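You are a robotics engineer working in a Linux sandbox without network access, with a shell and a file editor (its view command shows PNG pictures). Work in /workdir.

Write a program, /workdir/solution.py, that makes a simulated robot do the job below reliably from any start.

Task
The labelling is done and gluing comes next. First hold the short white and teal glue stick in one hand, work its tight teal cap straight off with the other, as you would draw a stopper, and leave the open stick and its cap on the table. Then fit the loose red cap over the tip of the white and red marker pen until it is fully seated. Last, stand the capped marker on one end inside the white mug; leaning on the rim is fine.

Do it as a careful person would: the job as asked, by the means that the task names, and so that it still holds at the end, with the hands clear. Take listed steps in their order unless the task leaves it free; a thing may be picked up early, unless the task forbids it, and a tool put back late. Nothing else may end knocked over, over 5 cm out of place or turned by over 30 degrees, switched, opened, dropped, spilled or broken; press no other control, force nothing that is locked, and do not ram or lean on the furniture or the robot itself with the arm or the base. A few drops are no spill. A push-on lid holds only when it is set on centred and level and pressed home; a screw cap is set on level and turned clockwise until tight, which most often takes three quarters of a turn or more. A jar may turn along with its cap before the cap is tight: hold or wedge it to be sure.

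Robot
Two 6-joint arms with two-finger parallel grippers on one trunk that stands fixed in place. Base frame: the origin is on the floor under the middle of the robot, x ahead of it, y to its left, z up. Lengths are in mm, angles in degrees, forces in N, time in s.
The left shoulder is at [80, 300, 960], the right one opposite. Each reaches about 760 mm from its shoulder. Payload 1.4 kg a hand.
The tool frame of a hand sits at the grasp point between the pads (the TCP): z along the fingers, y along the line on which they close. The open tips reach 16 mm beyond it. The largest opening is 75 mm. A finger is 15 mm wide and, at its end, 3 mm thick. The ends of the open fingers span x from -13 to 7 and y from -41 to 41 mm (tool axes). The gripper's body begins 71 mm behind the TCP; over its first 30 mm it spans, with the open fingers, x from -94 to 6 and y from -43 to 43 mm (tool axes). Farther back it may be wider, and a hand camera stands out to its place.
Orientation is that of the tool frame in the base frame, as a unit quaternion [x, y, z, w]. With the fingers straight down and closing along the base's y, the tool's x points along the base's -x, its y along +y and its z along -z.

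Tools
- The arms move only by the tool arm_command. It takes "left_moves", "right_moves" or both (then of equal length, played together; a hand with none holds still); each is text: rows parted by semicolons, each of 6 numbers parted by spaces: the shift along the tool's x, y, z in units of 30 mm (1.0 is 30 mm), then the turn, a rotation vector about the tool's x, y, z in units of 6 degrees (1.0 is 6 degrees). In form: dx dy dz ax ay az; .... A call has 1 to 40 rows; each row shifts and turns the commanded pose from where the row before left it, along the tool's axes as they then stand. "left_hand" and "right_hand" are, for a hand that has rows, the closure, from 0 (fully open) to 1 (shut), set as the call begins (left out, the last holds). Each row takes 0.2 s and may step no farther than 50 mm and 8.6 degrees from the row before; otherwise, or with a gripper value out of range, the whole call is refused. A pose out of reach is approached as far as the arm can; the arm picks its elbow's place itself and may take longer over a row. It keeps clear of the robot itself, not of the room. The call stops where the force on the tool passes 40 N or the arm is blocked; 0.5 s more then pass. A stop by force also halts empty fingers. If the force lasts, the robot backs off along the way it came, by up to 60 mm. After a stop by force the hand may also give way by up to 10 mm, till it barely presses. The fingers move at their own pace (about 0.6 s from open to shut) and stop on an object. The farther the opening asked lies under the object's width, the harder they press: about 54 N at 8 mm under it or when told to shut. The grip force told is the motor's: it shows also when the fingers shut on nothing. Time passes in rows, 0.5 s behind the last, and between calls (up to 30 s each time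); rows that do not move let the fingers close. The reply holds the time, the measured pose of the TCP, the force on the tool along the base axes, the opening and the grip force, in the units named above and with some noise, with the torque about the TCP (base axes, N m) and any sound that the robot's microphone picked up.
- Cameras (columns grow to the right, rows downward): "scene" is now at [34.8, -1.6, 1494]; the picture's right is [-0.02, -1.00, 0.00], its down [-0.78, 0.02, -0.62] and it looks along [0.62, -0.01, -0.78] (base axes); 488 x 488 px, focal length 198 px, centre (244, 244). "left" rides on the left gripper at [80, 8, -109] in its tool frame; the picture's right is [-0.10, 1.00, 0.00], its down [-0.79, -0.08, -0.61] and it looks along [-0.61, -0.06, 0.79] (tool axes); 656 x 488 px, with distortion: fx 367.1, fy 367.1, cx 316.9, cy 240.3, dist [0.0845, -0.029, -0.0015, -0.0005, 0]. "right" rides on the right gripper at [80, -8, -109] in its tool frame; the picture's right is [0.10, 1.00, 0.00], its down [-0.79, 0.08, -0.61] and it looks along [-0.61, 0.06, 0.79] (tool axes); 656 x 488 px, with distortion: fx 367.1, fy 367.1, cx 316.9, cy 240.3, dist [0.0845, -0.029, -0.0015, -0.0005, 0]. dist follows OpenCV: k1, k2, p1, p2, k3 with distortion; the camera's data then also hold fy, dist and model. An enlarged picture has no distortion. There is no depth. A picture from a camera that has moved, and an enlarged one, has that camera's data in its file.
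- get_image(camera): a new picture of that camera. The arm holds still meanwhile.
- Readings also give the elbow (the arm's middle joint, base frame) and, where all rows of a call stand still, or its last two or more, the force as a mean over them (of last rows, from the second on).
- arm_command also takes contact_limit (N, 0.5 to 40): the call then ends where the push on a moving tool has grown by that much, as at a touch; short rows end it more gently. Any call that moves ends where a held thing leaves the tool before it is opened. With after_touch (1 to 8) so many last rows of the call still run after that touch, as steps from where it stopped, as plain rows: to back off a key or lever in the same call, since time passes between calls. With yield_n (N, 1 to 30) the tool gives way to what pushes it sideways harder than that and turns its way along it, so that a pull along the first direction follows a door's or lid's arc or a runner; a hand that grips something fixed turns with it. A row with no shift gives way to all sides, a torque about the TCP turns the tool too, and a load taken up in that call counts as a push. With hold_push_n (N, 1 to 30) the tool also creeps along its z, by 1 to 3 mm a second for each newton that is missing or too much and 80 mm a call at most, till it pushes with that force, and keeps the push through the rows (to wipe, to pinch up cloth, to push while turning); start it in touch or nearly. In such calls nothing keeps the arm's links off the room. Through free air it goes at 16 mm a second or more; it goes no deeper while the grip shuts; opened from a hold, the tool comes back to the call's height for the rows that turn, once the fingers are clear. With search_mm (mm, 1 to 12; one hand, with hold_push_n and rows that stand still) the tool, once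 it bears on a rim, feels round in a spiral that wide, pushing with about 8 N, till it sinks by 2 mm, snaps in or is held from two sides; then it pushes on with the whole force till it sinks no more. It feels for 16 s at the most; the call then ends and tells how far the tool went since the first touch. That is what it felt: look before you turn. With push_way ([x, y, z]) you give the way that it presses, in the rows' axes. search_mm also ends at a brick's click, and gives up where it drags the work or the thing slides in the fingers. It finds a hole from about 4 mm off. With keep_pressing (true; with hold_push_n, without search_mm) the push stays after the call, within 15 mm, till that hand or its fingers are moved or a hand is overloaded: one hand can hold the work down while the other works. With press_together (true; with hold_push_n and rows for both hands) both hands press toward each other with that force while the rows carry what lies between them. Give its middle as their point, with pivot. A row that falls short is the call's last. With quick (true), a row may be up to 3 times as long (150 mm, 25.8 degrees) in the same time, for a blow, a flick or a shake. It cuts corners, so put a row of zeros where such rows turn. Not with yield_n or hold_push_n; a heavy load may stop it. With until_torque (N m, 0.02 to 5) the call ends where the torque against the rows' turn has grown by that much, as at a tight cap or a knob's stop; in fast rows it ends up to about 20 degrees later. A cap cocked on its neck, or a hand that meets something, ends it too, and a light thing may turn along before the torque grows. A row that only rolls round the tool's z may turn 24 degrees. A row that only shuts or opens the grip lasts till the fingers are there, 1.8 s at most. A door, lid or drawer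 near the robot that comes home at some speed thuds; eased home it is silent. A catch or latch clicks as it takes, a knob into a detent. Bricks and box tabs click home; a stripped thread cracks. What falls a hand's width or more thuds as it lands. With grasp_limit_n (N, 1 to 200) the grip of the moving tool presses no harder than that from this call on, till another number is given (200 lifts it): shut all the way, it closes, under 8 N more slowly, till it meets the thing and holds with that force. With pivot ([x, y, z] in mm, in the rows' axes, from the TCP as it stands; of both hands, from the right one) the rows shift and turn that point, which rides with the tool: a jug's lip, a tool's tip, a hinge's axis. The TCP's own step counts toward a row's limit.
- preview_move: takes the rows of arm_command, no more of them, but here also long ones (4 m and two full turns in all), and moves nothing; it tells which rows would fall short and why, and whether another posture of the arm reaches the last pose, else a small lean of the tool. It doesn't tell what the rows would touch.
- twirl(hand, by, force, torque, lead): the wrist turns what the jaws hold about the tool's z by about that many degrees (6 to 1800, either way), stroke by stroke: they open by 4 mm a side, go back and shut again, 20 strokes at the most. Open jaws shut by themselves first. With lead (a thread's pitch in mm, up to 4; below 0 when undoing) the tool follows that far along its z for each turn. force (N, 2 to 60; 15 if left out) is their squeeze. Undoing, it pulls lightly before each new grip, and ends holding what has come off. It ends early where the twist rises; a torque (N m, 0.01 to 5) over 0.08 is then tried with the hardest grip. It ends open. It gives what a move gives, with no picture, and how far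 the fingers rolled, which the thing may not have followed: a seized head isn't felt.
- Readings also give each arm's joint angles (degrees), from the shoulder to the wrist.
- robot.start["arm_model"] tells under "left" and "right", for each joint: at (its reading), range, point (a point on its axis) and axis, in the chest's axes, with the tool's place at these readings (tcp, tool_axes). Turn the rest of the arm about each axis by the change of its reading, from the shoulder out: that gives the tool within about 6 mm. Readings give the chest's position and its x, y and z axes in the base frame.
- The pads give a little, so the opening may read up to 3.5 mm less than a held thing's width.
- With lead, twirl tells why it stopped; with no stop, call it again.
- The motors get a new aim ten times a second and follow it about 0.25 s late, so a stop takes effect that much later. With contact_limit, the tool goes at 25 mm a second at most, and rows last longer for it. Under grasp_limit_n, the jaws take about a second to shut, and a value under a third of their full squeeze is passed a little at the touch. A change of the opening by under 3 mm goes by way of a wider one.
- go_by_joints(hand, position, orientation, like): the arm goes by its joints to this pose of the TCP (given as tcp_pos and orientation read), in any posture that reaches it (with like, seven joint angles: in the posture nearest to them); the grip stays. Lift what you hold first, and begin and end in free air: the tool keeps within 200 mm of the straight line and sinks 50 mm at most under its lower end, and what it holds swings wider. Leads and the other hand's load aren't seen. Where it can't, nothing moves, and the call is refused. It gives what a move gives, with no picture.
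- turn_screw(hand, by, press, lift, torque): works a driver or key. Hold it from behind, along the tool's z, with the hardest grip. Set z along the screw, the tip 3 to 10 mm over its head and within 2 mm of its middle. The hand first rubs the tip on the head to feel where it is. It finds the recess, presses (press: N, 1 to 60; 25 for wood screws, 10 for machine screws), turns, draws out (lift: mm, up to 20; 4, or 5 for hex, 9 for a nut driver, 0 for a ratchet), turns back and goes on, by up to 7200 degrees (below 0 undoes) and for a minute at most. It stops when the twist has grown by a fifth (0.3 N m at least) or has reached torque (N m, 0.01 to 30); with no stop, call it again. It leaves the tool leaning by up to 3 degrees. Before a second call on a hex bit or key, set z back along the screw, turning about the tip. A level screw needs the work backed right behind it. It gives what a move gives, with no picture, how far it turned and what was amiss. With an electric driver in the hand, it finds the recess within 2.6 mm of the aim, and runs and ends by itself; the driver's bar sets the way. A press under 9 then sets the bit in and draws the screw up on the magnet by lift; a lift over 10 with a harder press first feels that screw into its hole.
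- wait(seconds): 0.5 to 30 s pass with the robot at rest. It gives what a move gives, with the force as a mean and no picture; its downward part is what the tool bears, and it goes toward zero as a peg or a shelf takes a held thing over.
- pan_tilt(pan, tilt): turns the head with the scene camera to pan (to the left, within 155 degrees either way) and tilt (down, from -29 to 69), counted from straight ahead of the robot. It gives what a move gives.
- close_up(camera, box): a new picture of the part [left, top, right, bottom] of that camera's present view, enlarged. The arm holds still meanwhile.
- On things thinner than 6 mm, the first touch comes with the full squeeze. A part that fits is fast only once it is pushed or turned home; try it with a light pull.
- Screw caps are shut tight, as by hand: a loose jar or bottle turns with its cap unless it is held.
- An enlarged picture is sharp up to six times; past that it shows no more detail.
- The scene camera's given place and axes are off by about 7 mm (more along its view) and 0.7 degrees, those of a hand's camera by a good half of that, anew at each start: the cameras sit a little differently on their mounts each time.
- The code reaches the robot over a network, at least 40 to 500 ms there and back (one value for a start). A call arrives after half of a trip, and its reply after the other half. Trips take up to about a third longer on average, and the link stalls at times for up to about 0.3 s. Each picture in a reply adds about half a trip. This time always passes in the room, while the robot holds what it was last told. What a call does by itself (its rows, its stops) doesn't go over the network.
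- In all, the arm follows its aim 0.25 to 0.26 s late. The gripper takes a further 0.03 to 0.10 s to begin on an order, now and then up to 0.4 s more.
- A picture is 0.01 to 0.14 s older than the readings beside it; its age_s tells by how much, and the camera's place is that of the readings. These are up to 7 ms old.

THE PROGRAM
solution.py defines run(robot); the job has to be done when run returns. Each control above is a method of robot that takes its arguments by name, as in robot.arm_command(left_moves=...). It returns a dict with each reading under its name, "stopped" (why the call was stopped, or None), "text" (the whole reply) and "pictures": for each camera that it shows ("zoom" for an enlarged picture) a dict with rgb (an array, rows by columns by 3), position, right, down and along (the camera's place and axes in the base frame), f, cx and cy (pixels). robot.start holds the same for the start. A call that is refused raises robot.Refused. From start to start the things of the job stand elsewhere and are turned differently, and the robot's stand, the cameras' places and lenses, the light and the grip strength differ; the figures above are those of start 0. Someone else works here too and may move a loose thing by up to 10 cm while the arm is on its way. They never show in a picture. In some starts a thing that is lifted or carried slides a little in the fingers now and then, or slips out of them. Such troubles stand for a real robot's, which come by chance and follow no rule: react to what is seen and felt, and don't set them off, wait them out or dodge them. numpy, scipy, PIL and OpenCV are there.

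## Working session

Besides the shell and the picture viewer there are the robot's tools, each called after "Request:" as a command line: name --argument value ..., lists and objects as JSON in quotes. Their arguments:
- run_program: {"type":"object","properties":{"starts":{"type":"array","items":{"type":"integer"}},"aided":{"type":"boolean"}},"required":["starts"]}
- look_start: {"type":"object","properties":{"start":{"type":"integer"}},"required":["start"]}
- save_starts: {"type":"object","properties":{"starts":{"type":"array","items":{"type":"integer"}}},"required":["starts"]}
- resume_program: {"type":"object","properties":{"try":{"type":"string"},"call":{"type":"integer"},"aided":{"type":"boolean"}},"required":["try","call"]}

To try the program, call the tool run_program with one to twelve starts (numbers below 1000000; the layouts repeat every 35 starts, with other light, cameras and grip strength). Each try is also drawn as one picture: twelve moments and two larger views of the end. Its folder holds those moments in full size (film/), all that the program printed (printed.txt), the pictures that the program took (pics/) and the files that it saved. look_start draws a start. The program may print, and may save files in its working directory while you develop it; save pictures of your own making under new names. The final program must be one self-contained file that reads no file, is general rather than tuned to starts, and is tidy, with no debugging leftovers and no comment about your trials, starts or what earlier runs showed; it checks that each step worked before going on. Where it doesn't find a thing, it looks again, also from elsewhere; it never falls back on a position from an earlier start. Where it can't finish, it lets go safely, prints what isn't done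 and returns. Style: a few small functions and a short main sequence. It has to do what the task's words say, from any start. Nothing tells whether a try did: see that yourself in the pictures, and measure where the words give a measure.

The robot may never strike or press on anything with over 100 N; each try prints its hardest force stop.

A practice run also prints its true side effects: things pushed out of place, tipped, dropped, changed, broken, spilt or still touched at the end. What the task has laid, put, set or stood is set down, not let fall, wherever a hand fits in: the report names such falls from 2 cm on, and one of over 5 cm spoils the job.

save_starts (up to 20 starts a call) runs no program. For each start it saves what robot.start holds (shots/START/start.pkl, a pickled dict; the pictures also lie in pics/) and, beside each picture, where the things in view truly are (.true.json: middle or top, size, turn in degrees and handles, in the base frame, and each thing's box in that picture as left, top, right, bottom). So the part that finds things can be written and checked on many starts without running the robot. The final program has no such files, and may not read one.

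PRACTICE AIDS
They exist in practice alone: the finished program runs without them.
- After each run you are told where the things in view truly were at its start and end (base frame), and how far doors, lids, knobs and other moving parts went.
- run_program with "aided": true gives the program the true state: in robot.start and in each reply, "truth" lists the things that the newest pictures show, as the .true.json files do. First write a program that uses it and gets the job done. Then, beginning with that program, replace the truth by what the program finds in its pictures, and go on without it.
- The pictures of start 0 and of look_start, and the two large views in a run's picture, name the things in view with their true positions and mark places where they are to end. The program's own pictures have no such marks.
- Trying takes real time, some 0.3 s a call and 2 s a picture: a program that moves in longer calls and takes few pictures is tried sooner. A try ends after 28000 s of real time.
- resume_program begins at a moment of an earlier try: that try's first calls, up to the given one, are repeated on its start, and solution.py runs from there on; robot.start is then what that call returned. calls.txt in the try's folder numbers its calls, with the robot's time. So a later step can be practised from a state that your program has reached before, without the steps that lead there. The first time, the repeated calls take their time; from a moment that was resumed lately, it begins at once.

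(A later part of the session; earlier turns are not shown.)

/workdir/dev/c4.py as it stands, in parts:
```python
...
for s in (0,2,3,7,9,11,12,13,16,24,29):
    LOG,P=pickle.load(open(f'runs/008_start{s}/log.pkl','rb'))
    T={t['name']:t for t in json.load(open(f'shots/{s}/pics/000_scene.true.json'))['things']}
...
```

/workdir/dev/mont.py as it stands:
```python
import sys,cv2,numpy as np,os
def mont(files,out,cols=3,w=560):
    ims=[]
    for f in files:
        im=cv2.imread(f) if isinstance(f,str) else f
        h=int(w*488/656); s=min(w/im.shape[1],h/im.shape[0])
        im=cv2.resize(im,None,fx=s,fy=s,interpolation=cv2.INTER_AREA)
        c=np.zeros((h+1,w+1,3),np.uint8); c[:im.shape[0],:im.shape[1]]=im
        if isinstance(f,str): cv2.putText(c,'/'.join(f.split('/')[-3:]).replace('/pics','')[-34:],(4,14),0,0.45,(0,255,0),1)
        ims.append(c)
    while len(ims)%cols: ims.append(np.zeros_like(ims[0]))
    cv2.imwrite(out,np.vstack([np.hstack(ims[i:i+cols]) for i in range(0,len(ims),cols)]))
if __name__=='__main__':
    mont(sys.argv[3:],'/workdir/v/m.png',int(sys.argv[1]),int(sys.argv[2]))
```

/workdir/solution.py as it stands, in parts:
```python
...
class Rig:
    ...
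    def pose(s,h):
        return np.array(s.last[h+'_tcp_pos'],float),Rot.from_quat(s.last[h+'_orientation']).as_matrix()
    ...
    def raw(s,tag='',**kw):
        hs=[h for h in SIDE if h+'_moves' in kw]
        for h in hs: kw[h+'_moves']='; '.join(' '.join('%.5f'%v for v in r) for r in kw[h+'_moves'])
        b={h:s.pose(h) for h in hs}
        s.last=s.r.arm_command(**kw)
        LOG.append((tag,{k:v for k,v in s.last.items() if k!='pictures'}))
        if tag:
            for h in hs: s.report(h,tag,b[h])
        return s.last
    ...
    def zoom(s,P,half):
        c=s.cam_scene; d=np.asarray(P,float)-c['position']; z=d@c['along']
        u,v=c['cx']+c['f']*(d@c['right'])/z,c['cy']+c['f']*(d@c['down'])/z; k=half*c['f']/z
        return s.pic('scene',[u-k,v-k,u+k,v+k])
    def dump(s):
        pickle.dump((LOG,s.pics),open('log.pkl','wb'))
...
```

```bash
cd /workdir && python3 - <<'EOF'
import json,glob,numpy as np
for s in range(35):
    T={}
    for f in glob.glob(f'shots/{s}/pics/*.true.json'):
        T.update({t['name']:t for t in json.load(open(f))['things']})
    m=np.array(T['marker pen']['centre'])[:2]; g=T['mug']; a=np.radians(g['yaw']); c=np.array(g['centre'][:2])-19*np.array([np.cos(a),np.sin(a)])
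    n=np.linalg.norm
    print(s,m,'mug',c.round(),(c-m).round(),'L %d R %d'%(n(c-[60,300]),n(c-[60,-300])),'cap R %d L %d'%(n(m+[79,-13]-[60,-300]),n(m+[79,-13]-[60,300])),'glue R %d'%n(m+[0,-177]-[60,-300]),'marker L %d'%n(m+[0,42]-[60,300]))
EOF
```

```text
0 [431.   3.] mug [678.   9.] [247.   6.] L 683 R 691 cap R 535 L 546 glue R 391 marker L 450
1 [381.   3.] mug [682.  41.] [301.  38.] L 673 R 709 cap R 494 L 506 glue R 344 marker L 409
2 [431. 103.] mug [687.  96.] [256.  -7.] L 659 R 741 cap R 595 L 496 glue R 434 marker L 402
3 [481.  53.] mug [757. 132.] [276.  80.] L 717 R 820 cap R 604 L 563 glue R 456 marker L 468
4 [481.   3.] mug [739.  54.] [258.  51.] L 722 R 765 cap R 578 L 588 glue R 439 marker L 492
5 [431.  53.] mug [621. 137.] [190.  84.] L 584 R 711 cap R 564 L 519 glue R 410 marker L 423
6 [481.  53.] mug [778. 107.] [297.  54.] L 743 R 825 cap R 604 L 563 glue R 456 marker L 468
7 [531.  53.] mug [752.   4.] [221. -49.] L 753 R 755 cap R 646 L 608 glue R 502 marker L 513
8 [481.   3.] mug [735.  50.] [254.  47.] L 719 R 760 cap R 578 L 588 glue R 439 marker L 492
9 [481. 153.] mug [697. 129.] [216. -24.] L 659 R 767 cap R 666 L 524 glue R 503 marker L 433
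10 [481.  53.] mug [712. 139.] [231.  86.] L 671 R 786 cap R 604 L 563 glue R 456 marker L 468
11 [381.  53.] mug [639.  12.] [258. -41.] L 646 R 657 cap R 524 L 477 glue R 366 marker L 380
12 [381.   3.] mug [683. -61.] [302. -64.] L 719 R 667 cap R 494 L 506 glue R 344 marker L 409
13 [481. 153.] mug [831. 200.] [350.  47.] L 777 R 918 cap R 666 L 524 glue R 503 marker L 433
14 [431. 153.] mug [628.  86.] [197. -67.] L 607 R 686 cap R 629 L 477 glue R 462 marker L 385
15 [431. 103.] mug [662. 170.] [231.  67.] L 615 R 763 cap R 595 L 496 glue R 434 marker L 402
16 [481. -47.] mug [762.  -1.] [281.  46.] L 763 R 763 cap R 554 L 616 glue R 427 marker L 519
17 [431. 103.] mug [724. 183.] [293.  80.] L 674 R 821 cap R 595 L 496 glue R 434 marker L 402
18 [481. 103.] mug [675.  58.] [194. -45.] L 660 R 711 cap R 634 L 542 glue R 477 marker L 448
19 [431. 103.] mug [768. 150.] [337.  47.] L 723 R 838 cap R 595 L 496 glue R 434 marker L 402
20 [381.   3.] mug [704. -29.] [323. -32.] L 723 R 698 cap R 494 L 506 glue R 344 marker L 409
21 [431. 103.] mug [663. 175.] [232.  72.] L 615 R 767 cap R 595 L 496 glue R 434 marker L 402
22 [381.  53.] mug [610.  95.] [229.  42.] L 587 R 677 cap R 524 L 477 glue R 366 marker L 380
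23 [431. 153.] mug [738. 154.] [307.   1.] L 693 R 816 cap R 629 L 477 glue R 462 marker L 385
24 [381. 103.] mug [712. 108.] [331.   5.] L 679 R 768 cap R 558 L 451 glue R 392 marker L 356
25 [481.   3.] mug [743. -17.] [262. -20.] L 752 R 738 cap R 578 L 588 glue R 439 marker L 492
26 [481.  53.] mug [682.  80.] [201.  27.] L 659 R 729 cap R 604 L 563 glue R 456 marker L 468
27 [431. 153.] mug [766. 213.] [335.  60.] L 711 R 872 cap R 629 L 477 glue R 462 marker L 385
28 [481. -47.] mug [708. -15.] [227.  32.] L 721 R 708 cap R 554 L 616 glue R 427 marker L 519
29 [481. -47.] mug [769. -29.] [288.  18.] L 781 R 759 cap R 554 L 616 glue R 427 marker L 519
30 [481.   3.] mug [731.  37.] [250.  34.] L 720 R 751 cap R 578 L 588 glue R 439 marker L 492
31 [431. 153.] mug [757. 182.] [326.  29.] L 707 R 847 cap R 629 L 477 glue R 462 marker L 385
32 [381. 103.] mug [614. 111.] [233.   8.] L 585 R 689 cap R 558 L 451 glue R 392 marker L 356
33 [431. 103.] mug [703.  33.] [272. -70.] L 696 R 724 cap R 595 L 496 glue R 434 marker L 402
34 [431.  53.] mug [745.  41.] [314. -12.] L 732 R 765 cap R 564 L 519 glue R 410 marker L 423
```

```bash
cd /workdir && mkdir -p src && cat > src/a_geo.py <<'EOF'
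"""Open the glue stick, cap the marker and stand it in the mug.

The scene camera finds the things, the hand cameras guide each grasp, and every
step is checked before the next begins. Lengths are in mm, angles in degrees.
"""
from itertools import product
from typing import NamedTuple

import cv2
import numpy as np
from numpy.linalg import norm
from scipy.spatial import cKDTree
from scipy.spatial.transform import Rotation

X, Y, Z = np.eye(3)
TABLE = 750
MUG_RADIUS, MUG_HEIGHT, MUG_FLOOR = 39, 95, 8


class Shape(NamedTuple):
    """A round thing: parts are (from, to, radius, coloured), counted from the end that is held."""
    name: str
    colour: str
    parts: tuple


BARREL = ((0, 9, 8.16, True), (9, 98.4, 8.5, False))
MARKER = Shape("marker", "red", BARREL + ((98.4, 117, 6.12, True), (117, 134, 1.85, True)))
CAPPED_MARKER = Shape("capped marker", "red", BARREL + ((98.4, 140.4, 8.1, True),))
RED_CAP = Shape("red cap", "red", ((0, 42, 8.1, True),))
GLUE = Shape("glue stick", "teal", ((0, 27.8, 9.85, True), (27.8, 79.4, 10.3, False), (79.4, 88, 9.85, True)))
OPEN_GLUE = Shape("open glue stick", "teal", ((0, 8.6, 9.85, True), (8.6, 60.2, 10.3, False),
                                              (60.2, 72, 8.5, True), (72, 82, 7.5, False)))
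GLUE_CAP = Shape("glue cap", "teal", GLUE.parts[:1])

# Outline of an open finger as its own camera sees it (tool frame).
FINGER_OUTLINE = np.array([[4.9, 45.2, -11.2], [6.2, 39.85, 13.7], [4.5, 37.9, 15.4],
                           [-4.4, 37.4, 13.7], [-19.3, 37.6, -1.1]])


class Trouble(Exception):
    """A step did not work out."""


# ---------------------------------------------------------------- geometry

def unit(v):
    return v / (norm(v, axis=-1, keepdims=True) + 1e-12)


def across(v, axis):
    """The part of v that is square to a unit axis."""
    return v - axis * (v @ axis)


def turn(vector):
    return Rotation.from_rotvec(vector, degrees=True).as_matrix()


def turn_between(a, b):
    return Rotation.from_matrix(b @ a.T).as_rotvec(degrees=True)


class Pose(NamedTuple):
    p: np.ndarray
    R: np.ndarray

    def moved(self, shift, spin=(0, 0, 0)):
        return Pose(self.p + shift, turn(spin) @ self.R)

    def toward(self, other, share):
        return self.moved((other.p - self.p) * share, turn_between(self.R, other.R) * share)


class Rod(NamedTuple):
    """Where a round thing is: its held end and the direction to its other end."""
    shape: Shape
    end: np.ndarray
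    axis: np.ndarray

    @property
    def length(self):
        return self.shape.parts[-1][1]

    @property
    def radius(self):
        return self.shape.parts[0][2]

    @property
    def middle(self):
        return self.at(self.length / 2)

    def at(self, distance):
        return self.end + self.axis * distance

    def moved(self, shift):
        return self._replace(end=self.end + shift)

    def in_tool(self, pose):
        return Rod(self.shape, (self.end - pose.p) @ pose.R, self.axis @ pose.R)

    def in_base(self, pose):
        return Rod(self.shape, pose.p + pose.R @ self.end, pose.R @ self.axis)


def tool_axes(axis, tilt, facing=-Z):
    """Tool axes for holding a rod: fingers along `facing`, then leant toward the rod's axis by `tilt`."""
    fingers = unit(across(facing, axis))
    return np.column_stack([axis, np.cross(fingers, axis), fingers]) @ turn(Y * tilt)


def reach_margin(side, pose):
    """How far a pose lies inside an arm's reach and joint ranges (mm or degrees, whichever is least)."""
    wrist = pose.p - pose.R @ [44, 0, 166.3] - [60, 300 * side, 960]
    out = unit(across(wrist, Z))
    normal, fingers = np.cross(Z, out), pose.R[:, 2]
    link = unit(across(fingers, normal))
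    far, high = (wrist - 74 * link) @ out - 20, (wrist - 74 * link) @ Z
    bend = np.arccos(np.clip((far ** 2 + high ** 2 - 264 ** 2 - 252 ** 2) / (2 * 264 * 252), -1, 1))
    shoulder = np.degrees(np.arctan2(far, high) - np.arctan2(252 * np.sin(bend), 264 + 252 * np.cos(bend)))
    elbow = np.degrees(bend) + 13.75
    pitch = np.degrees(np.arctan2(link @ out, link @ Z)) % 360 - shoulder - elbow
    yaw = np.degrees(np.arcsin(fingers @ normal))
    roll = np.degrees(np.arccos(np.clip(np.cross(normal, link) @ pose.R[:, 0], -1, 1)))
    return min(516 - np.hypot(far, high), 118 - shoulder, 165 - elbow, 88 - abs(pitch), 88 - abs(yaw), 118 - roll)


EOF
cat > src/b_vis.py <<'EOF'
# ---------------------------------------------------------------- seeing

def sample(image, points):
    points = points.astype(np.float32)
    return cv2.remap(image, points[..., 0], points[..., 1], cv2.INTER_LINEAR)


class View:
    """A picture without distortion, with its camera's place."""

    def __init__(self, reply):
        picture, = reply["pictures"].values()
        self.f, self.centre = picture["f"], np.array([picture["cx"], picture["cy"]])
        self.eye = np.array(picture["position"], float)
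        self.axes = np.column_stack([picture["right"], picture["down"], picture["along"]])
        rgb = np.ascontiguousarray(picture["rgb"], np.float32)
        valid = np.ones(rgb.shape[:2], np.float32)
        if "dist" in picture:
            lens = np.array([[self.f, 0, picture["cx"]], [0, picture["fy"], picture["cy"]], [0, 0, 1]])
            rgb, valid = (cv2.undistort(image, lens, np.array(picture["dist"], float)) for image in (rgb, valid))
        self.rgb = cv2.GaussianBlur(rgb, (0, 0), 0.7)
        self.valid = cv2.erode(valid, np.ones((11, 11)), borderValue=0)
        red, green, blue = np.log(self.rgb + 6).transpose(2, 0, 1)
        redness = red - green - np.clip(np.median(red - green), 0.1, 0.45)
        blueness = blue - green - np.clip(np.median(blue - green), -0.6, -0.2)
        self.masks = {"red": np.float32(redness > 0.45), "teal": np.float32((redness < -0.52) & (blueness < 0.3))}

    def depth(self, points):
        return (points - self.eye) @ self.axes[:, 2]

    def project(self, points):
        local = (points - self.eye) @ self.axes
        return self.centre + self.f * local[..., :2] / local[..., 2:]

    def ray(self, pixels):
        return (pixels - self.centre) / self.f @ self.axes[:, :2].T + self.axes[:, 2]

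    def at_height(self, pixels, height):
        ray = self.ray(pixels)
        return self.eye + ray * (height - self.eye[2]) / ray[..., 2:]

    def normals(self, points, tangents):
        """Directions in the picture that are square to the edges through these points."""
        return unit(self.project(points + 0.1 * tangents) - self.project(points)) @ [[0, 1], [-1, 0]]

    def shows(self, pixels):
        return sample(self.valid, pixels[None])[0] > 0.99

    def patches(self, colour):
        contours, _ = cv2.findContours(np.uint8(self.masks[colour]), cv2.RETR_EXTERNAL, cv2.CHAIN_APPROX_NONE)
        return [contour[:, 0].astype(float) for contour in contours if cv2.contourArea(contour) > 15]

    def edges(self, colour):
        """Edge points of the patches of one colour, to a fraction of a pixel, and their outward normals."""
        patches = self.patches(colour)
        points = np.vstack(patches)
        normals = unit(np.vstack([np.roll(p, -2, 0) - np.roll(p, 2, 0) for p in patches])) @ [[0, 1], [-1, 0]]
        steps = np.arange(-3, 3.1, 0.5)
        change = np.diff(sample(self.rgb, points[:, None] + steps[:, None] * normals[:, None]), axis=1)
        weight = (4 * (change @ [1, -1.35, 0]) ** 2 + (change ** 2).sum(2)) ** 1.5 + 1e-9
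        points += normals * (weight @ (steps[1:] - 0.25) / weight.sum(1))[:, None]
        shown = self.shows(points)
        return points[shown], normals[shown]

    def contrast(self, points, tangents, blur, channel):
        """How fast the brightness changes across the edges through these points."""
        light = cv2.GaussianBlur(np.log(self.rgb[..., channel] + 10), (0, 0), blur)
        slope = sample(np.dstack(np.gradient(light)[::-1]), self.project(points))
        return (slope * self.normals(points, tangents)).sum(-1)


def outline(view, rod, step=0.8):
    """The visible edges of a rod's coloured parts: points, their pixels and their outward normals."""
    sight = view.eye - rod.end
    front = unit(across(sight, rod.axis))
    flank = np.cross(rod.axis, front)
    parts = ((0, 0, 0, False),) + rod.shape.parts + ((0, 0, 0, False),)
    edges = []
    for before, (start, stop, radius, coloured), after in zip(parts, parts[1:], parts[2:]):
        if not coloured:
            continue
        half = np.arccos(min(radius / (sight @ front), 0.9))
        for sign, where, (_, _, next_radius, next_coloured) in ((-1, start, before), (1, stop, after)):
            out = front * np.cos(half) + sign * flank * np.sin(half)
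            edges.append((rod.at(np.arange(start + step / 2, stop, step)[:, None]) + radius * out, out, rod.axis))
            faces_us = sign * (sight @ rod.axis - where) > 0
            ring = max(radius, next_radius) if faces_us else radius
            arc = (half, 2 * np.pi - half) if faces_us and next_radius < radius - 2 else (-half, half)
            angle = np.arange(*arc, step / ring)
            aside = np.abs(np.sin(angle)) * ring
            angle = angle[(aside <= radius) & (aside >= next_radius * next_coloured), None]
            edges.append((rod.at(where) + ring * (front * np.cos(angle) + flank * np.sin(angle)),
                          sign * rod.axis, flank * np.cos(angle) - front * np.sin(angle)))
    points, outward, tangents = np.concatenate([np.broadcast_arrays(*edge) for edge in edges], axis=1)
    pixels, normals = view.project(points), view.normals(points, tangents)
    normals *= np.sign(((view.project(points + 0.1 * outward) - pixels) * normals).sum(1))[:, None]
    return points, pixels, normals


def slide(view, rod):
    """Shift a rod a little across the view to where its outline encloses its colour best."""
    _, pixels, normals = outline(view, rod, 2)
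    scale = view.f / view.depth(rod.middle)
    shifts = np.mgrid[-14:15:2, -14:15:2].reshape(2, -1).T
    pixels = pixels + scale * shifts[:, None]
    mask = view.masks[rod.shape.colour]
    score = sum(sample(mask, pixels - normals * scale * width) - sample(mask, pixels + normals * scale * width)
                for width in (1.5, 4)).mean(1)
    return score.max(), rod.moved(view.axes[:, :2] @ shifts[score.argmax()])


def fit(view, rod, play, swing):
    """Fit a rod to the picture's edges, trusting the guess to `play` mm and `swing` degrees.

    Returns the share of its outline that lies on edges, and the fitted rod."""
    seen, seen_normals = view.edges(rod.shape.colour)
    if len(seen) < 10:
        return 0, rod
    guess = rod
    trust = np.diag(np.r_[np.ones(3) / play, np.ones(3) / np.radians(swing)] ** 2)
    for slack in np.r_[np.geomspace(4 * view.f / view.depth(rod.middle), 0.7, 10), 0.7, 0.7]:
        points, pixels, normals = outline(view, rod)
        near = 2 + slack
        apart, pair = cKDTree(np.c_[pixels, near * normals]).query(np.c_[seen, near * seen_normals])
        miss = ((seen - pixels[pair]) * normals[pair]).sum(1)
        local = (points[pair] - view.eye) @ view.axes
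        slope = np.c_[normals[pair], -(normals[pair] * local[:, :2]).sum(1) / local[:, 2]]
        slope = slope * view.f / local[:, 2:] @ view.axes.T
        slope = np.c_[slope, np.cross(points[pair] - rod.middle, slope)]
        weight = 0.1 * (apart < 3 * near) / (slack * (1 + (miss / slack) ** 2)) ** 2
        back = np.r_[guess.middle - rod.middle, np.cross(rod.axis, guess.axis)]
        change = np.linalg.solve(slope.T * weight @ slope + trust, slope.T * weight @ miss + trust @ back)
        axis = turn(np.degrees(change[3:])) @ rod.axis
        rod = Rod(rod.shape, rod.middle + change[:3] - axis * rod.length / 2, axis)
    shown = view.shows(pixels)
    found = cKDTree(np.c_[seen, 2 * seen_normals]).query(np.c_[pixels, 2 * normals])[0] < 2
    return (found & shown).sum() / max(shown.sum(), 60), rod


def best_fit(view, guesses, play, swing, least):
    likely = sorted((slide(view, rod) for rod in guesses), key=lambda pair: -pair[0])[:5]
    share, rod = max((fit(view, rod, play, swing) for _, rod in likely), key=lambda pair: pair[0], default=(0, None))
    return rod if share >= least else None


def spot(view, rod, within=30, swing=5, least=0.6):
    """The rod as the picture shows it near where it is expected, or None."""
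    guesses = [rod]
    for patch, (start, stop, _, coloured) in product(view.patches(rod.shape.colour), rod.shape.parts):
        part = rod.at((start + stop) / 2)
        shift = view.eye + view.ray(patch.mean(0)) * view.depth(part) - part
        if coloured and norm(shift) < within:
            guesses.append(rod.moved(shift))
    return best_fit(view, guesses, 15, swing, least) if len(guesses) > 1 else None


def camera_shift(view, pose):
    """How far a hand's camera sits from its given place (tool axes), judged by the open fingers."""
    points, tangents = [], []
    for side in (1, -1):
        corners = FINGER_OUTLINE * [1, side, 1]
        for a, b, count in zip(corners, corners[1:], (12, 4, 6, 8)):
            points += [a + (b - a) * (i + 0.5) / count for i in range(count)]
            tangents += [side * unit(b - a)] * count
    best = np.zeros(3)
    for step, count, blur in ((1.25, 12, 1.8), (0.25, 6, 1)):
        shifts = best + step * np.array(list(product(range(-count, count + 1), repeat=3)))
        edge = view.contrast(pose.p + (points - shifts[:, None]) @ pose.R.T, tangents @ pose.R.T, blur, 0)
        best = shifts[(edge / np.sqrt(np.abs(edge) + 0.005)).mean(1).argmax()]
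    return best


EOF
cat > src/c_hand.py <<'EOF'
# ---------------------------------------------------------------- moving

class Hand:
    """One arm: its measured pose, the pose that it is told to hold, and what it carries."""

    def __init__(self, robot, name, side):
        self.robot, self.name, self.side = robot, name, side
        self.read(robot.wait(seconds=0.5))
        self.aim = self.pose
        self.mount = None
        self.load = None

    def read(self, reply):
        self.pose = Pose(np.array(reply[self.name + "_tcp_pos"], float),
                         Rotation.from_quat(reply[self.name + "_orientation"]).as_matrix())
        self.gap = reply[self.name + "_finger_gap"]
        return reply

    @property
    def held(self):
        return self.load.in_base(self.pose)

    def look(self):
        view = View(self.read(self.robot.get_image(camera=self.name)))
        p, R = self.pose
        if self.mount is None:
            self.mount = Pose((view.eye - p) @ R + camera_shift(view, self.pose), R.T @ view.axes)
        view.eye, view.axes = p + R @ self.mount.p, R @ self.mount.R
        return view

    def grip(self, gap):
        self.read(self.robot.arm_command(**{self.name + "_moves": "; ".join(["0 0 0 0 0 0"] * 5),
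                                            self.name + "_hand": 1 - gap / 75}))

    def go(self, pose, step=30, **options):
        return move({self: pose}, step, **options)

    def nudge(self, pose, step=10, **options):
        """Move by what is missing to a pose, keeping the lead that the soft joints need."""
        return self.go(self.aim.moved(pose.p - self.pose.p, turn_between(self.pose.R, pose.R)), step, **options)

    def settle(self, pose, within=1.5, tries=4, step=10):
        for _ in range(tries):
            if norm(pose.p - self.pose.p) < within and norm(turn_between(self.pose.R, pose.R)) < within:
                break
            self.nudge(pose, step)


def move(goals, step=30, **options):
    """Take one hand or both straight to their goals, `step` mm a row."""
    count = max(max(norm(goal.p - hand.aim.p) / step, norm(turn_between(hand.aim.R, goal.R)) / 6)
                for hand, goal in goals.items())
    count = int(np.clip(np.ceil(count), 1, 39))
    for hand, goal in goals.items():
        path = [hand.aim.toward(goal, i / count) for i in range(count + 1)] + [goal]
        rows = [np.r_[(b.p - a.p) @ a.R / 30, turn_between(a.R, b.R) @ a.R / 6] for a, b in zip(path, path[1:])]
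        options[hand.name + "_moves"] = "; ".join(" ".join(f"{value:.5f}" for value in row) for row in rows)
    reply = hand.robot.arm_command(**options)
    fell_short = any(key.startswith(hand.name + " hand") for hand in goals for key in reply)
    for hand, goal in goals.items():
        hand.read(reply)
        hand.aim = hand.pose if fell_short or reply["stopped"] else goal
    if fell_short or reply["stopped"]:
        raise Trouble(f"a move ended early ({reply['stopped'] or 'out of reach'})")
    return reply


EOF
cat > dev/dbg.py <<'EOF'

# ================= development only
import pickle, time, sys, traceback
np.set_printoptions(precision=2, suppress=True, linewidth=220)
LOGF=open('trace.txt','w'); REPL=[]; VIEWS=[]; TRUTH={}
def log(*a): print(f'[{len(REPL)}]',*a,file=LOGF,flush=True)
class Spy:
    def __init__(s,r): s._r=r; s.Refused=r.Refused; s.start=r.start; TRUTH.update({t['name']:t for t in r.start.get('truth',[])})
    def __getattr__(s,n):
        f=getattr(s._r,n)
        def call(**kw):
            r=f(**kw); REPL.append((n,kw,{k:v for k,v in r.items() if k!='pictures'}))
            TRUTH.update({t['name']:dict(t,call=len(REPL)) for t in r.get('truth',[])})
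            extra={k:v for k,v in r.items() if not k.startswith(('left_','right_','chest','head','left joints','right joints')) and k not in('text','pictures','truth','clock') and v is not None}
            if extra and n in('arm_command','wait'): log('   EXTRA',extra)
            return r
        return call
def true(*names):
    for n in names:
        t=TRUTH.get(n)
        if t: log('      TRUE',n,t['centre'],'yaw',t['yaw'],'tilt',t['tilt'],t['foot_top_z'],'@',t.get('call'))
_move=move
def move(goals,step=30,**o):
    try: return _move(goals,step,**o)
    finally:
        r=REPL[-1][2]; who='<'.join(f.name for f in traceback.extract_stack()[-2:-7:-1] if f.name not in('go','run','_run','wrapper','<module>'))[:40]
        for h,g in goals.items(): log(' mv',h.name[0],who,'at',h.pose.p,'lead',g.p-h.pose.p,turn_between(h.pose.R,g.R).round(1),'F',r.get(h.name+'_wrist_force'),'gap',h.gap,'marg %.0f'%reach_margin(h.side,g))
_best=best_fit; _fit=fit; SH=[]
def fit(*a):
    r=_fit(*a); SH.append(r); return r
def best_fit(view,guesses,play,swing,least):
    SH.clear(); r=_best(view,guesses,play,swing,least)
    if SH:
        s,q=max(SH,key=lambda x:x[0]); log('   fit',q.shape.name,'share %.2f'%s,'OK' if r else 'REJECT','end',q.end,'axis',q.axis.round(3).tolist())
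        VIEWS.append((view.call,view.eye,view.axes,tuple(q.shape),q.end,q.axis,s))
    return r
_vi=View.__init__
def _init(s,reply): _vi(s,reply); s.call=len(REPL)
View.__init__=_init
_run=run
def run(robot):
    t=time.time()
    try: _run(Spy(robot))
    except Exception: log(traceback.format_exc()); print('CRASH',traceback.format_exc()[-300:])
    finally:
        pickle.dump((REPL,VIEWS),open('log.pkl','wb')); log('real %.0f s'%(time.time()-t))
EOF
cat > dev/e1.py <<'EOF'
def zoom(robot, scene, point, half):
    (u, v), k = scene.project(point), half * scene.f / scene.depth(point)
    return View(robot.close_up(camera="scene", box=[int(x) for x in (u - k, v - k, u + k, v + k)]))
def pick(hand, rod, where, tilt, facing, deep, stand):
    def goal(rod):
        R = tool_axes(rod.axis, tilt, facing)
        return Pose(rod.at(where) - unit(across(facing, rod.axis)) * deep, R)
    hand.go(goal(rod).moved(Z * 75 + (rod.axis*25 if rod.length>100 else 0)))
    for lift in stand:
        rod = spot(hand.look(), rod, 40, swing=3 if rod.length<50 or lift<10 else 6)
        if hand.gap>60: hand.grip(45)
        hand.settle(goal(rod).moved(Z * lift), tries=3 if lift>0 else 2)
    rod = spot(hand.look(), rod, 40, swing=3); log('before close', rod.in_tool(hand.pose)[1:])
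    hand.grip(0)
    hand.load = rod.in_tool(hand.pose)
    hand.go(hand.aim.moved(Z * 60),15)
    hand.load = spot(hand.look(), hand.held, 30, swing=3, least=.4).in_tool(hand.pose); log('in hand', hand.load[1:], hand.gap)
def run(robot):
    L, R = Hand(robot, 'left', 1), Hand(robot, 'right', -1)
    robot.pan_tilt(pan=0, tilt=55)
    move({h: Pose(np.array([330, 420 * h.side, 930.]), tool_axes(-X, 0)) for h in (L, R)})
    L.look(); R.look(); scene = View(robot.get_image(camera='scene'))
    m = np.array(TRUTH['marker pen']['centre'])
    pick(L, Rod(MARKER, m + 67 * Y, -Y), 25, 30, -Z, 6, (28, 0))
    L.go(Pose(np.array([m[0], 200, 850.]), tool_axes(-Y, 30)))
    c = m + [79, -13, 34]
    pick(R, Rod(RED_CAP, c, -Z), 13, 55, unit(across(c - [60, -300, 0], Z)), 0, (40, 0))
    f = turn(Y * 30) @ -Z
    R.go(Pose(np.array([m[0], -60, 840.]), tool_axes(Y, 55, f)))
    L.go(Pose(np.array([m[0], 100, 840.]), tool_axes(-Y, 30)))
    for v in (R.look(), zoom(robot, scene, R.held.at(60), 150)):
        spot(v, R.held, least=.3); spot(v, L.held, least=.3)
    log(R.held[1:], L.held[1:]); true('marker pen', 'marker pen cap')
    pickle.dump([(h.aim[:], h.mount[:], h.load[1:]) for h in (L, R)], open('state.pkl', 'wb'))
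EOF
cat src/a_geo.py src/b_vis.py src/c_hand.py dev/e1.py dev/dbg.py > solution.py
```

```text
(no output)
```

Request:
run_program --starts '[0,3]' --aided true

```text
start 0: the program ran to its end; ended at 5 s after 5 calls; force stops 0; side effects: none; picture: runs/009_start0/film.png
truly, at the start (base frame, mm): glue stick middle [430.0, -141.0, 760.0], turned 0.0 degrees; marker pen middle [431.0, 3.0, 758.0], turned 0.0 degrees; mug middle [667.0, -6.0, 797.0], turned -126.0 degrees; rechargeable cell middle [579.0, 310.0, 760.0], turned -90.0 degrees; rechargeable cell middle [613.0, 310.0, 760.0], turned 90.0 degrees; left robot wheel middle [570.0, -594.0, 779.0], turned to -0.0 degrees (shut 0.0, open 360.0); cell tray middle [630.0, 310.0, 755.0], turned -90.0 degrees; glue stick cap middle [430.0, -174.0, 760.0], turned 0.0 degrees; rechargeable cell middle [647.0, 310.0, 760.0], turned -90.0 degrees; wheeled robot middle [590.0, -647.0, 814.0], turned -140.0 degrees
truly, at the end (base frame, mm): glue stick middle [430.0, -141.0, 760.0], turned 0.0 degrees; marker pen middle [431.0, 3.0, 758.0], turned 0.0 degrees; mug middle [667.0, -6.0, 797.0], turned -126.0 degrees; scale tare button middle [569.0, 460.0, 769.0], slid to -0.0 (shut 0.0, open 2.0); glue stick cap middle [430.0, -174.0, 760.0], turned 0.0 degrees; rechargeable cell middle [579.0, 310.0, 760.0], turned -90.0 degrees; left robot wheel middle [570.0, -594.0, 779.0], turned to -0.0 degrees (shut 0.0, open 360.0); rechargeable cell middle [613.0, 310.0, 760.0], turned 90.0 degrees; wheeled robot middle [590.0, -647.0, 814.0], turned -140.0 degrees; cell tray middle [630.0, 310.0, 755.0], turned -90.0 degrees; obstacle block middle [610.0, -202.0, 795.0], turned 0.0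 degrees; rechargeable cell middle [647.0, 310.0, 760.0], turned -90.0 degrees; scale middle [655.0, 515.0, 759.0], turned -90.0 degrees; wire offcut middle [671.0, 400.0, 751.0], turned -70.0 degrees; rechargeable cell middle [681.0, 310.0, 760.0], turned 90.0 degrees; wire offcut middle [731.0, 406.0, 751.0], turned -20.0 degrees
truly, parts that move: left robot wheel turns from 0 (shut) to 360 (open) degrees: -0 at the start, -0 to -0 on the way, -0 at the end; scale tare button slides from 0 (shut) to 2 (open) mm: -0 at the start, -0 to -0 on the way, -0 at the end
CRASH elf.robot.get_image(camera=self.name)))
                ~~~~~~~~~^^^^^^^^^^^^^^^^^^^^^^^^^^^^^^^^^^^^^^^^
  File "solution.py", line 313, in read
    self.pose = Pose(np.array(reply[self.name + "_tcp_pos"], float),
                              ~~~~~^^^^^^^^^^^^^^^^^^^^^^^^
KeyError: 'left_tcp_pos'

start 3: the program ran to its end; ended at 6 s after 5 calls; force stops 0; side effects: none; picture: runs/009_start3/film.png
truly, at the start (base frame, mm): glue stick middle [480.0, -91.0, 760.0], turned 0.0 degrees; marker pen middle [481.0, 53.0, 758.0], turned 0.0 degrees; mug middle [741.0, 123.0, 797.0], turned -150.0 degrees; glue stick cap middle [480.0, -124.0, 760.0], turned 0.0 degrees; rechargeable cell middle [629.0, 360.0, 760.0], turned -90.0 degrees; rechargeable cell middle [663.0, 360.0, 760.0], turned 90.0 degrees; obstacle block middle [660.0, -152.0, 795.0], turned 0.0 degrees; cell tray middle [680.0, 360.0, 755.0], turned -90.0 degrees; marker pen cap middle [560.0, 40.0, 771.0], turned -90.0 degrees; rechargeable cell middle [697.0, 360.0, 760.0], turned -90.0 degrees; left robot wheel middle [621.0, -544.0, 779.0], turned to -0.0 degrees (shut 0.0, open 360.0); rechargeable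 cell middle [731.0, 360.0, 760.0], turned 90.0 degrees; wheeled robot middle [640.0, -597.0, 814.0], turned -140.0 degrees; scale middle [705.0, 565.0, 759.0], turned -90.0 degrees
truly, at the end (base frame, mm): glue stick middle [480.0, -91.0, 760.0], turned 0.0 degrees; marker pen middle [481.0, 53.0, 758.0], turned 0.0 degrees; mug middle [741.0, 123.0, 797.0], turned -150.0 degrees; scale tare button middle [619.0, 510.0, 769.0], slid to -0.0 (shut 0.0, open 2.0); left robot wheel middle [621.0, -544.0, 779.0], turned to -0.0 degrees (shut 0.0, open 360.0); rechargeable cell middle [629.0, 360.0, 760.0], turned -90.0 degrees; glue stick cap middle [480.0, -124.0, 760.0], turned 0.0 degrees; wheeled robot middle [640.0, -597.0, 814.0], turned -140.0 degrees; rechargeable cell middle [663.0, 360.0, 760.0], turned 90.0 degrees; cell tray middle [680.0, 360.0, 755.0], turned -90.0 degrees; rechargeable cell middle [697.0, 360.0, 760.0], turned -90.0 degrees; wire offcut middle [721.0, 450.0, 751.0], turned -70.0 degrees; scale middle [705.0, 565.0, 759.0], turned -90.0 degrees; rechargeable cell middle [731.0, 360.0, 760.0], turned 90.0 degrees; obstacle block middle [660.0, -152.0, 795.0], turned 0.0 degrees
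truly, parts that move: left robot wheel turns from 0 (shut) to 360 (open) degrees: -0 at the start, -0 to -0 on the way, -0 at the end; scale tare button slides from 0 (shut) to 2 (open) mm: -0 at the start, -0 to -0 on the way, -0 at the end
CRASH elf.robot.get_image(camera=self.name)))
                ~~~~~~~~~^^^^^^^^^^^^^^^^^^^^^^^^^^^^^^^^^^^^^^^^
  File "solution.py", line 313, in read
    self.pose = Pose(np.array(reply[self.name + "_tcp_pos"], float),
                              ~~~~~^^^^^^^^^^^^^^^^^^^^^^^^
KeyError: 'left_tcp_pos'
```

```bash
cd /workdir && python3 - <<'EOF'
s=open('src/c_hand.py').read()
s=s.replace("""        view = View(self.read(self.robot.get_image(camera=self.name)))
""","""        self.read(self.robot.wait(seconds=0.5))
        view = View(self.robot.get_image(camera=self.name))
""")
open('src/c_hand.py','w').write(s)
EOF
cat src/a_geo.py src/b_vis.py src/c_hand.py dev/e1.py dev/dbg.py > solution.py
```

```text
(no output)
```

Request:
run_program --starts '[0]' --aided true

```text
start 0: the program ran to its end; ended at 60 s after 48 calls; force stops 0; side effects: marker is still touched; marker/cap is still touched; picture: runs/010_start0/film.png
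truly, at the start (base frame, mm): glue stick middle [430.0, -141.0, 760.0], turned 0.0 degrees; marker pen middle [431.0, 3.0, 758.0], turned 0.0 degrees; mug middle [667.0, -6.0, 797.0], turned -126.0 degrees; rechargeable cell middle [579.0, 310.0, 760.0], turned -90.0 degrees; rechargeable cell middle [613.0, 310.0, 760.0], turned 90.0 degrees; left robot wheel middle [570.0, -594.0, 779.0], turned to -0.0 degrees (shut 0.0, open 360.0); cell tray middle [630.0, 310.0, 755.0], turned -90.0 degrees; glue stick cap middle [430.0, -174.0, 760.0], turned 0.0 degrees; rechargeable cell middle [647.0, 310.0, 760.0], turned -90.0 degrees; wheeled robot middle [590.0, -647.0, 814.0], turned -140.0 degrees
truly, at the end (base frame, mm): glue stick middle [430.0, -141.0, 760.0], turned 0.0 degrees; marker pen middle [430.0, 60.0, 834.0], turned 1.0 degrees; mug middle [667.0, -6.0, 797.0], turned -126.0 degrees; marker pen cap middle [432.0, -54.0, 838.0], turned -174.0 degrees; obstacle block middle [610.0, -202.0, 795.0], turned 0.0 degrees; blue usb stick middle [748.0, -186.0, 754.0], turned -174.0 degrees; red usb stick middle [808.0, -181.0, 754.0], turned -174.0 degrees; cell tester middle [819.0, 295.0, 764.0], turned -84.0 degrees
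truly, parts that move: left robot wheel turns from 0 (shut) to 360 (open) degrees: -0 at the start, -0 to -0 on the way, -0 at the end; scale tare button slides from 0 (shut) to 2 (open) mm: -0 at the start, -0 to -0 on the way, -0 at the end; test button slides from 0 (shut) to 2 (open) mm: -0 at the start, -0 to -0 on the way, -0 at the end
```

```bash
cd /workdir && cat runs/010_start0/trace.txt; ls runs/010_start0/pics | grep png; tail -3 runs/010_start0/calls.txt | cut -c1-150
```

```text
[4]  mv l _run_code<_run_module_as_main at [330.7 421.6 936.4] lead [-0.7 -1.6 -6.4] [-0.3  0.5 -0.2] F [-0.1, -1.0, 1.8] gap 75.0 marg 22
[4]  mv r _run_code<_run_module_as_main at [ 330.1 -420.6  932.5] lead [-0.1  0.6 -2.5] [ 0.3  0.2 -0.1] F [-1.9, 1.0, 0.2] gap 75.0 marg 22
[10]  mv l pick at [431.   20.9 842.8] lead [ 0.  -0.9 -3.8] [-0.2  0.4  0.1] F [3.3, 0.4, -0.1] gap 75.0 marg 2
[12]    fit marker share 0.96 OK end [432.01  70.22 755.69] axis [-0.015, -1.0, 0.001]
[14]  mv l nudge<settle<pick at [432.8  42.4 791.3] lead [-1.47  2.33 -5.67] [ 0.1  0.7 -0.2] F [0.1, -0.9, 1.6] gap 45.1 marg 6
[15]  mv l nudge<settle<pick at [430.4  45.8 788.1] lead [-0.23  1.76 -4.05] [-0.3  0.6  0.1] F [-2.3, 0.5, 0.9] gap 45.1 marg 7
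[16]  mv l nudge<settle<pick at [430.4  45.4 788.5] lead [ 1.    1.6  -2.82] [-0.4  0.3  0.4] F [-2.3, 0.0, 1.8] gap 45.1 marg 7
[18]    fit marker share 0.93 OK end [433.68  71.39 755.87] axis [-0.011, -1.0, -0.011]
[19]  mv l nudge<settle<pick at [434.   44.3 765.2] lead [ 0.32  3.63 -6.42] [0.5 0.6 0.5] F [-1.2, 0.1, 3.1] gap 45.1 marg 6
[20]  mv l nudge<settle<pick at [434.1  44.6 765. ] lead [-0.37  5.37 -9.81] [1.4 0.7 0.6] F [-3.1, 0.8, 3.3] gap 45.1 marg 6
[22]    fit marker share 0.90 OK end [433.89  71.21 756.48] axis [-0.007, -1.0, -0.025]
[22] before close (array([-27.36,   0.56,  -6.09]), array([ 0.85, -0.01,  0.53]))
[24]  mv l pick at [428.7  47.8 809.6] lead [5.03 2.17 5.59] [ 0.4 -0.9  0.5] F [0.7, -1.2, -3.0] gap 15.6 marg 6
[26]    fit marker share 0.58 OK end [426.76  74.08 802.51] axis [0.013, -0.999, -0.043]
[26] in hand (array([-26.44,   2.05,  -6.53]), array([ 0.85, -0.03,  0.53])) 15.6
[27]  mv l _run_code at [426.7 199.5 842. ] lead [4.3 0.5 8. ] [-0.7 -1.3  0. ] F [-0.1, 0.2, -1.9] gap 15.6 marg 32
[28]  mv r pick at [508.8  -9.5 857.8] lead [ 1.2 -0.5 -3.8] [-0.6  0.2 -0. ] F [-2.7, -1.9, 1.3] gap 75.0 marg 66
[30]    fit red cap share 1.00 OK end [510.36  -1.37 797.4 ] axis [0.039, 0.029, -0.999]
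[32]  mv r nudge<settle<pick at [512.7  -1.6 827.2] lead [-0.92  0.41 -6.08] [-0.3  0.3 -0.1] F [-4.1, -2.7, 0.9] gap 45.1 marg 74
[33]  mv r nudge<settle<pick at [512.9  -0.1 827.5] lead [-2.95 -0.48 -9.16] [-0.5  0.6 -0.3] F [-0.6, -0.9, 0.9] gap 45.1 marg 74
[34]  mv r nudge<settle<pick at [509.5  -0.8 823.1] lead [-1.57 -0.66 -7.84] [-0.6  0.5 -0.3] F [0.0, 0.1, 2.3] gap 45.1 marg 74
[36]    fit red cap share 1.00 OK end [507.74  -1.97 798.19] axis [0.062, 0.047, -0.997]
[37]  mv r nudge<settle<pick at [508.4  -0.1 785.1] lead [-1.32 -1.92 -7.62] [-0.4  0.3 -0.3] F [-1.6, -1.9, 2.9] gap 45.1 marg 70
[39]    fit red cap share 0.86 OK end [507.38  -2.08 797.8 ] axis [0.073, 0.049, -0.996]
[39] before close (array([ -6.49,  -0.83, -10.97]), array([ 0.56, -0.  ,  0.83]))
[41]  mv r pick at [503.6  -4.2 827.5] lead [3.48 2.18 9.98] [ 0.4 -0.9 -0.2] F [-0.3, -1.2, -2.2] gap 16.0 marg 76
[43]    fit red cap share 0.88 OK end [504.37  -3.89 839.44] axis [0.048, 0.033, -0.998]
[43] in hand (array([-7.76, -0.06, -8.84]), array([ 0.57, -0.  ,  0.82])) 16.0
[44]  mv r _run_code at [427.8 -58.9 833.8] lead [ 3.2 -1.1  6.2] [ 0.5 -0.5 -0.9] F [4.3, 0.2, -2.4] gap 16.0 marg 9
[45]  mv l _run_code at [430.5 100.4 841.1] lead [ 0.5 -0.4 -1.1] [ 0.3 -0.2  0.3] F [1.6, 0.5, -0.2] gap 15.6 marg 14
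[48]    fit red cap share 0.67 OK end [426.58 -69.41 830.94] axis [-0.014, 0.999, -0.029]
[48]    fit marker share 0.87 OK end [426.74 129.   830.8 ] axis [-0.006, -1.0, -0.023]
[48]    fit red cap share 0.59 OK end [429.86 -82.11 837.84] axis [0.02, 0.999, 0.026]
[48]    fit marker share 0.62 OK end [426.27 119.5  835.86] axis [0.022, -0.999, -0.023]
[48] (array([427.37, -70.71, 832.92]), array([-0.02,  1.  , -0.02])) (array([428.57, 126.54, 833.43]), array([ 0.02, -1.  , -0.03]))
[48]       TRUE marker pen [430.0, 60.0, 834.0] yaw 1.0 tilt 90 [824.0, 845.0] @ 48
[48]       TRUE marker pen cap [432.0, -54.0, 838.0] yaw -174.0 tilt 93 [826.0, 851.0] @ 48
[48] real 92 s
000_left.png
000_right.png
000_scene.png
007_left.png
009_right.png
010_scene.png
014_left.png
021_left.png
026_left.png
030_left.png
036_right.png
043_right.png
046_right.png
051_right.png
056_right.png
057_zoom.png
46 59.9 s wait
47 60.0 s get_image
48 60.1 s close_up
```

```bash
cd /workdir && cat > dev/show.py <<'EOF'
"""show.py RUN [calls...] : pictures with fitted outlines"""
import sys,pickle,glob,json
exec(open('src/a_geo.py').read()); exec(open('src/b_vis.py').read())
from mont import mont
def load(run):
    REPL,VIEWS=pickle.load(open(run+'/log.pkl','rb'))
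    calls=[i+1 for i,r in enumerate(REPL) if r[0] in('get_image','close_up')]
    files=sorted(glob.glob(run+'/pics/*.png'),key=lambda f:int(f.split('/')[-1].split('_')[0]))[-len(calls):]
    return REPL,VIEWS,dict(zip(calls,files))
def view(f):
    d=json.load(open(f[:-4]+'.json')); d['rgb']=cv2.imread(f)[...,::-1]
    return View({'pictures':{'x':d}})
def picture(run,c,VIEWS,F,mark=True):
    v=view(F[c]); im=np.clip(v.rgb[...,::-1]*1.4,0,255).astype(np.uint8).copy(); txt=f"{run.split('/')[-1]} [{c}]"
    for k,eye,axes,shape,end,axis,s in VIEWS:
        if k!=c or not mark: continue
        v.eye,v.axes=eye,axes; txt+=' %.2f'%s
        for x,y in outline(v,Rod(Shape(*shape),end,axis))[1]:
            if 0<=x<im.shape[1]-1 and 0<=y<im.shape[0]-1: im[int(round(y)),int(round(x))]=(0,255,255)
    cv2.putText(im,txt,(6,20),0,0.6,(0,255,0),2)
    return im
if __name__=='__main__':
    ims=[]
    for a in sys.argv[1:]:
        if not a.lstrip('-').isdigit(): run=a; REPL,VIEWS,F=load(run); continue
        for c in ([int(a)] if int(a)>0 else list(F)[int(a):]): ims.append(picture(run,c,VIEWS,F))
    n=len(ims); cols=min(n,3 if n<=6 else 4 if n<=16 else 5); mont(ims,'v/m.png',cols,min(656,1800//cols))
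EOF
cat runs/010_start0/pics/056_right.json; python3 dev/show.py runs/010_start0 22 26 39 43 47 48
```

```text
{"position": [485.3, -100.8, 947.8], "right": [0.8977, 0.0634, -0.436], "down": [-0.0694, -0.9569, -0.282], "along": [-0.4352, 0.2834, -0.8546], "f": 367.1, "cx": 316.9, "cy": 240.3, "fy": 367.1, "dist": [0.0845, -0.029, -0.0015, -0.0005, 0], "model": "radial", "age_s": 0.046}
```

View /workdir/v/m.png

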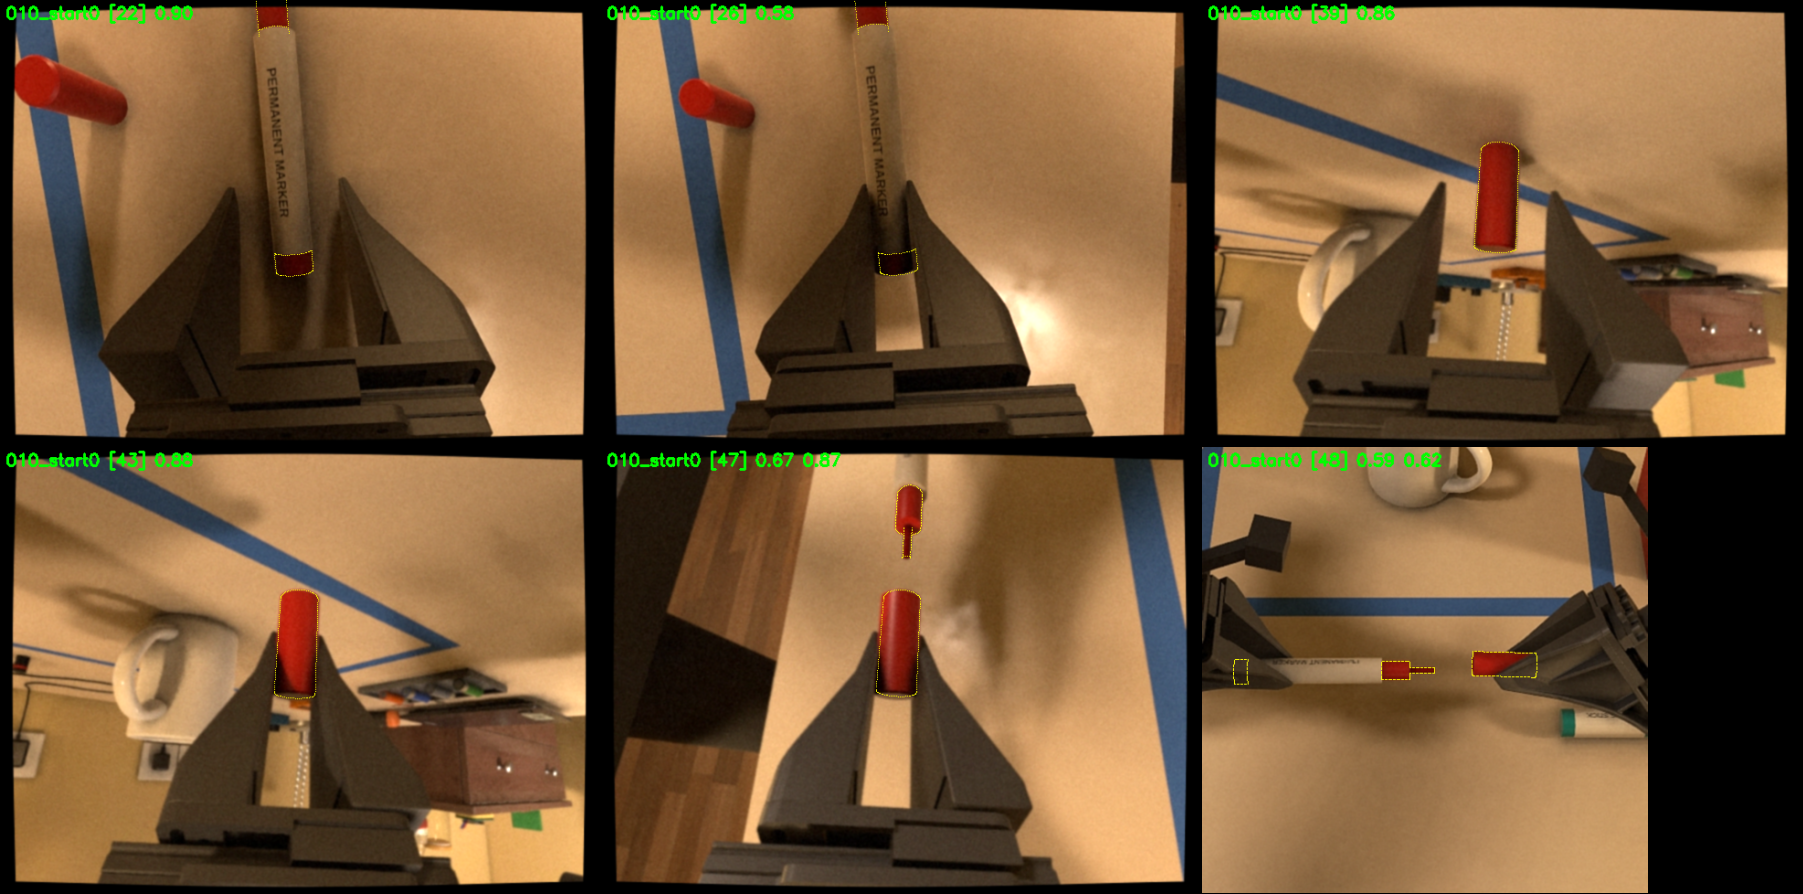

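```bash
cd /workdir && cat > dev/e2.py <<'EOF'
def zoom(robot, scene, point, half):
    (u, v), k = scene.project(point), half * scene.f / scene.depth(point)
    return View(robot.close_up(camera="scene", box=[int(x) for x in (u - k, v - k, u + k, v + k)]))
def measure(robot, scene, L, R):
    rows, offs, angs = [], [], []
    for v in (R.look(), zoom(robot, scene, R.held.at(60), 120)):
        cap = spot(v, R.held, least=.25); pen = spot(v, L.held, least=.25)
        n = unit(np.cross(cap.at(42) - v.eye, cap.axis))
        rows.append(unit(across(n, R.held.axis))); offs.append(n @ (pen.at(117) - cap.at(42))); angs.append(-unit(np.cross(pen.at(117) - v.eye, -pen.axis)) @ cap.axis)
    a, b = (v.ray(v.project(p)) * v.depth(R.held.at(42)) for p in (cap.at(42), pen.at(117)))
    A = np.array(rows + [R.held.axis])
    off, ang = np.linalg.solve(A, offs + [0]), np.linalg.solve(A, angs + [0])
    gap = (b - a) @ R.held.axis
    log('MEAS off', off, 'ang', np.degrees(ang), 'gap %.1f' % gap); true('marker pen', 'marker pen cap')
    return off, np.degrees(np.cross(R.held.axis, ang)), gap
def restore(robot, path):
    L, R = Hand(robot, 'left', 1), Hand(robot, 'right', -1)
    for h, sh, (a, m, l) in zip((L, R), (MARKER, RED_CAP), pickle.load(open(path, 'rb'))):
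        h.aim, h.mount, h.load = Pose(*a), Pose(*m), Rod(sh, *l)
    return L, R, View(robot.get_image(camera='scene'))
def run(robot):
    L, R, scene = restore(robot, '/workdir/runs/010_start0/state.pkl')
    for it in range(3):
        off, spin, gap = measure(robot, scene, L, R)
        lever = R.held.at(42 + gap) - R.pose.p
        axis = turn(spin) @ R.held.axis
        touch = R.pose.moved(off + lever - turn(spin) @ lever + axis * gap, spin)
        if it < 2: R.settle(touch.moved(-axis * 24), 0.7, 12)
    for d in list(range(-20, -4, 4)) + list(np.arange(-4, 24, 2)):
        goal = touch.moved(axis * d)
        R.nudge(goal); R.nudge(goal)
        r = REPL[-1][2]; L.read(r)
        log('D', d, 'err', goal.p - R.pose.p, turn_between(R.pose.R, goal.R), 'left', L.pose.p, r['left_wrist_force'])
        if d % 4 == 0 and d > -6: zoom(robot, scene, R.held.at(60), 120); true('marker pen', 'marker pen cap')
        if norm(R.aim.p - R.pose.p) > 40: break
    R.look()
    pickle.dump([(h.aim[:], h.mount[:], h.load[1:]) for h in (L, R)], open('state.pkl', 'wb'))
EOF
cat src/a_geo.py src/b_vis.py src/c_hand.py dev/e2.py dev/dbg.py > solution.py
```

```text
(no output)
```

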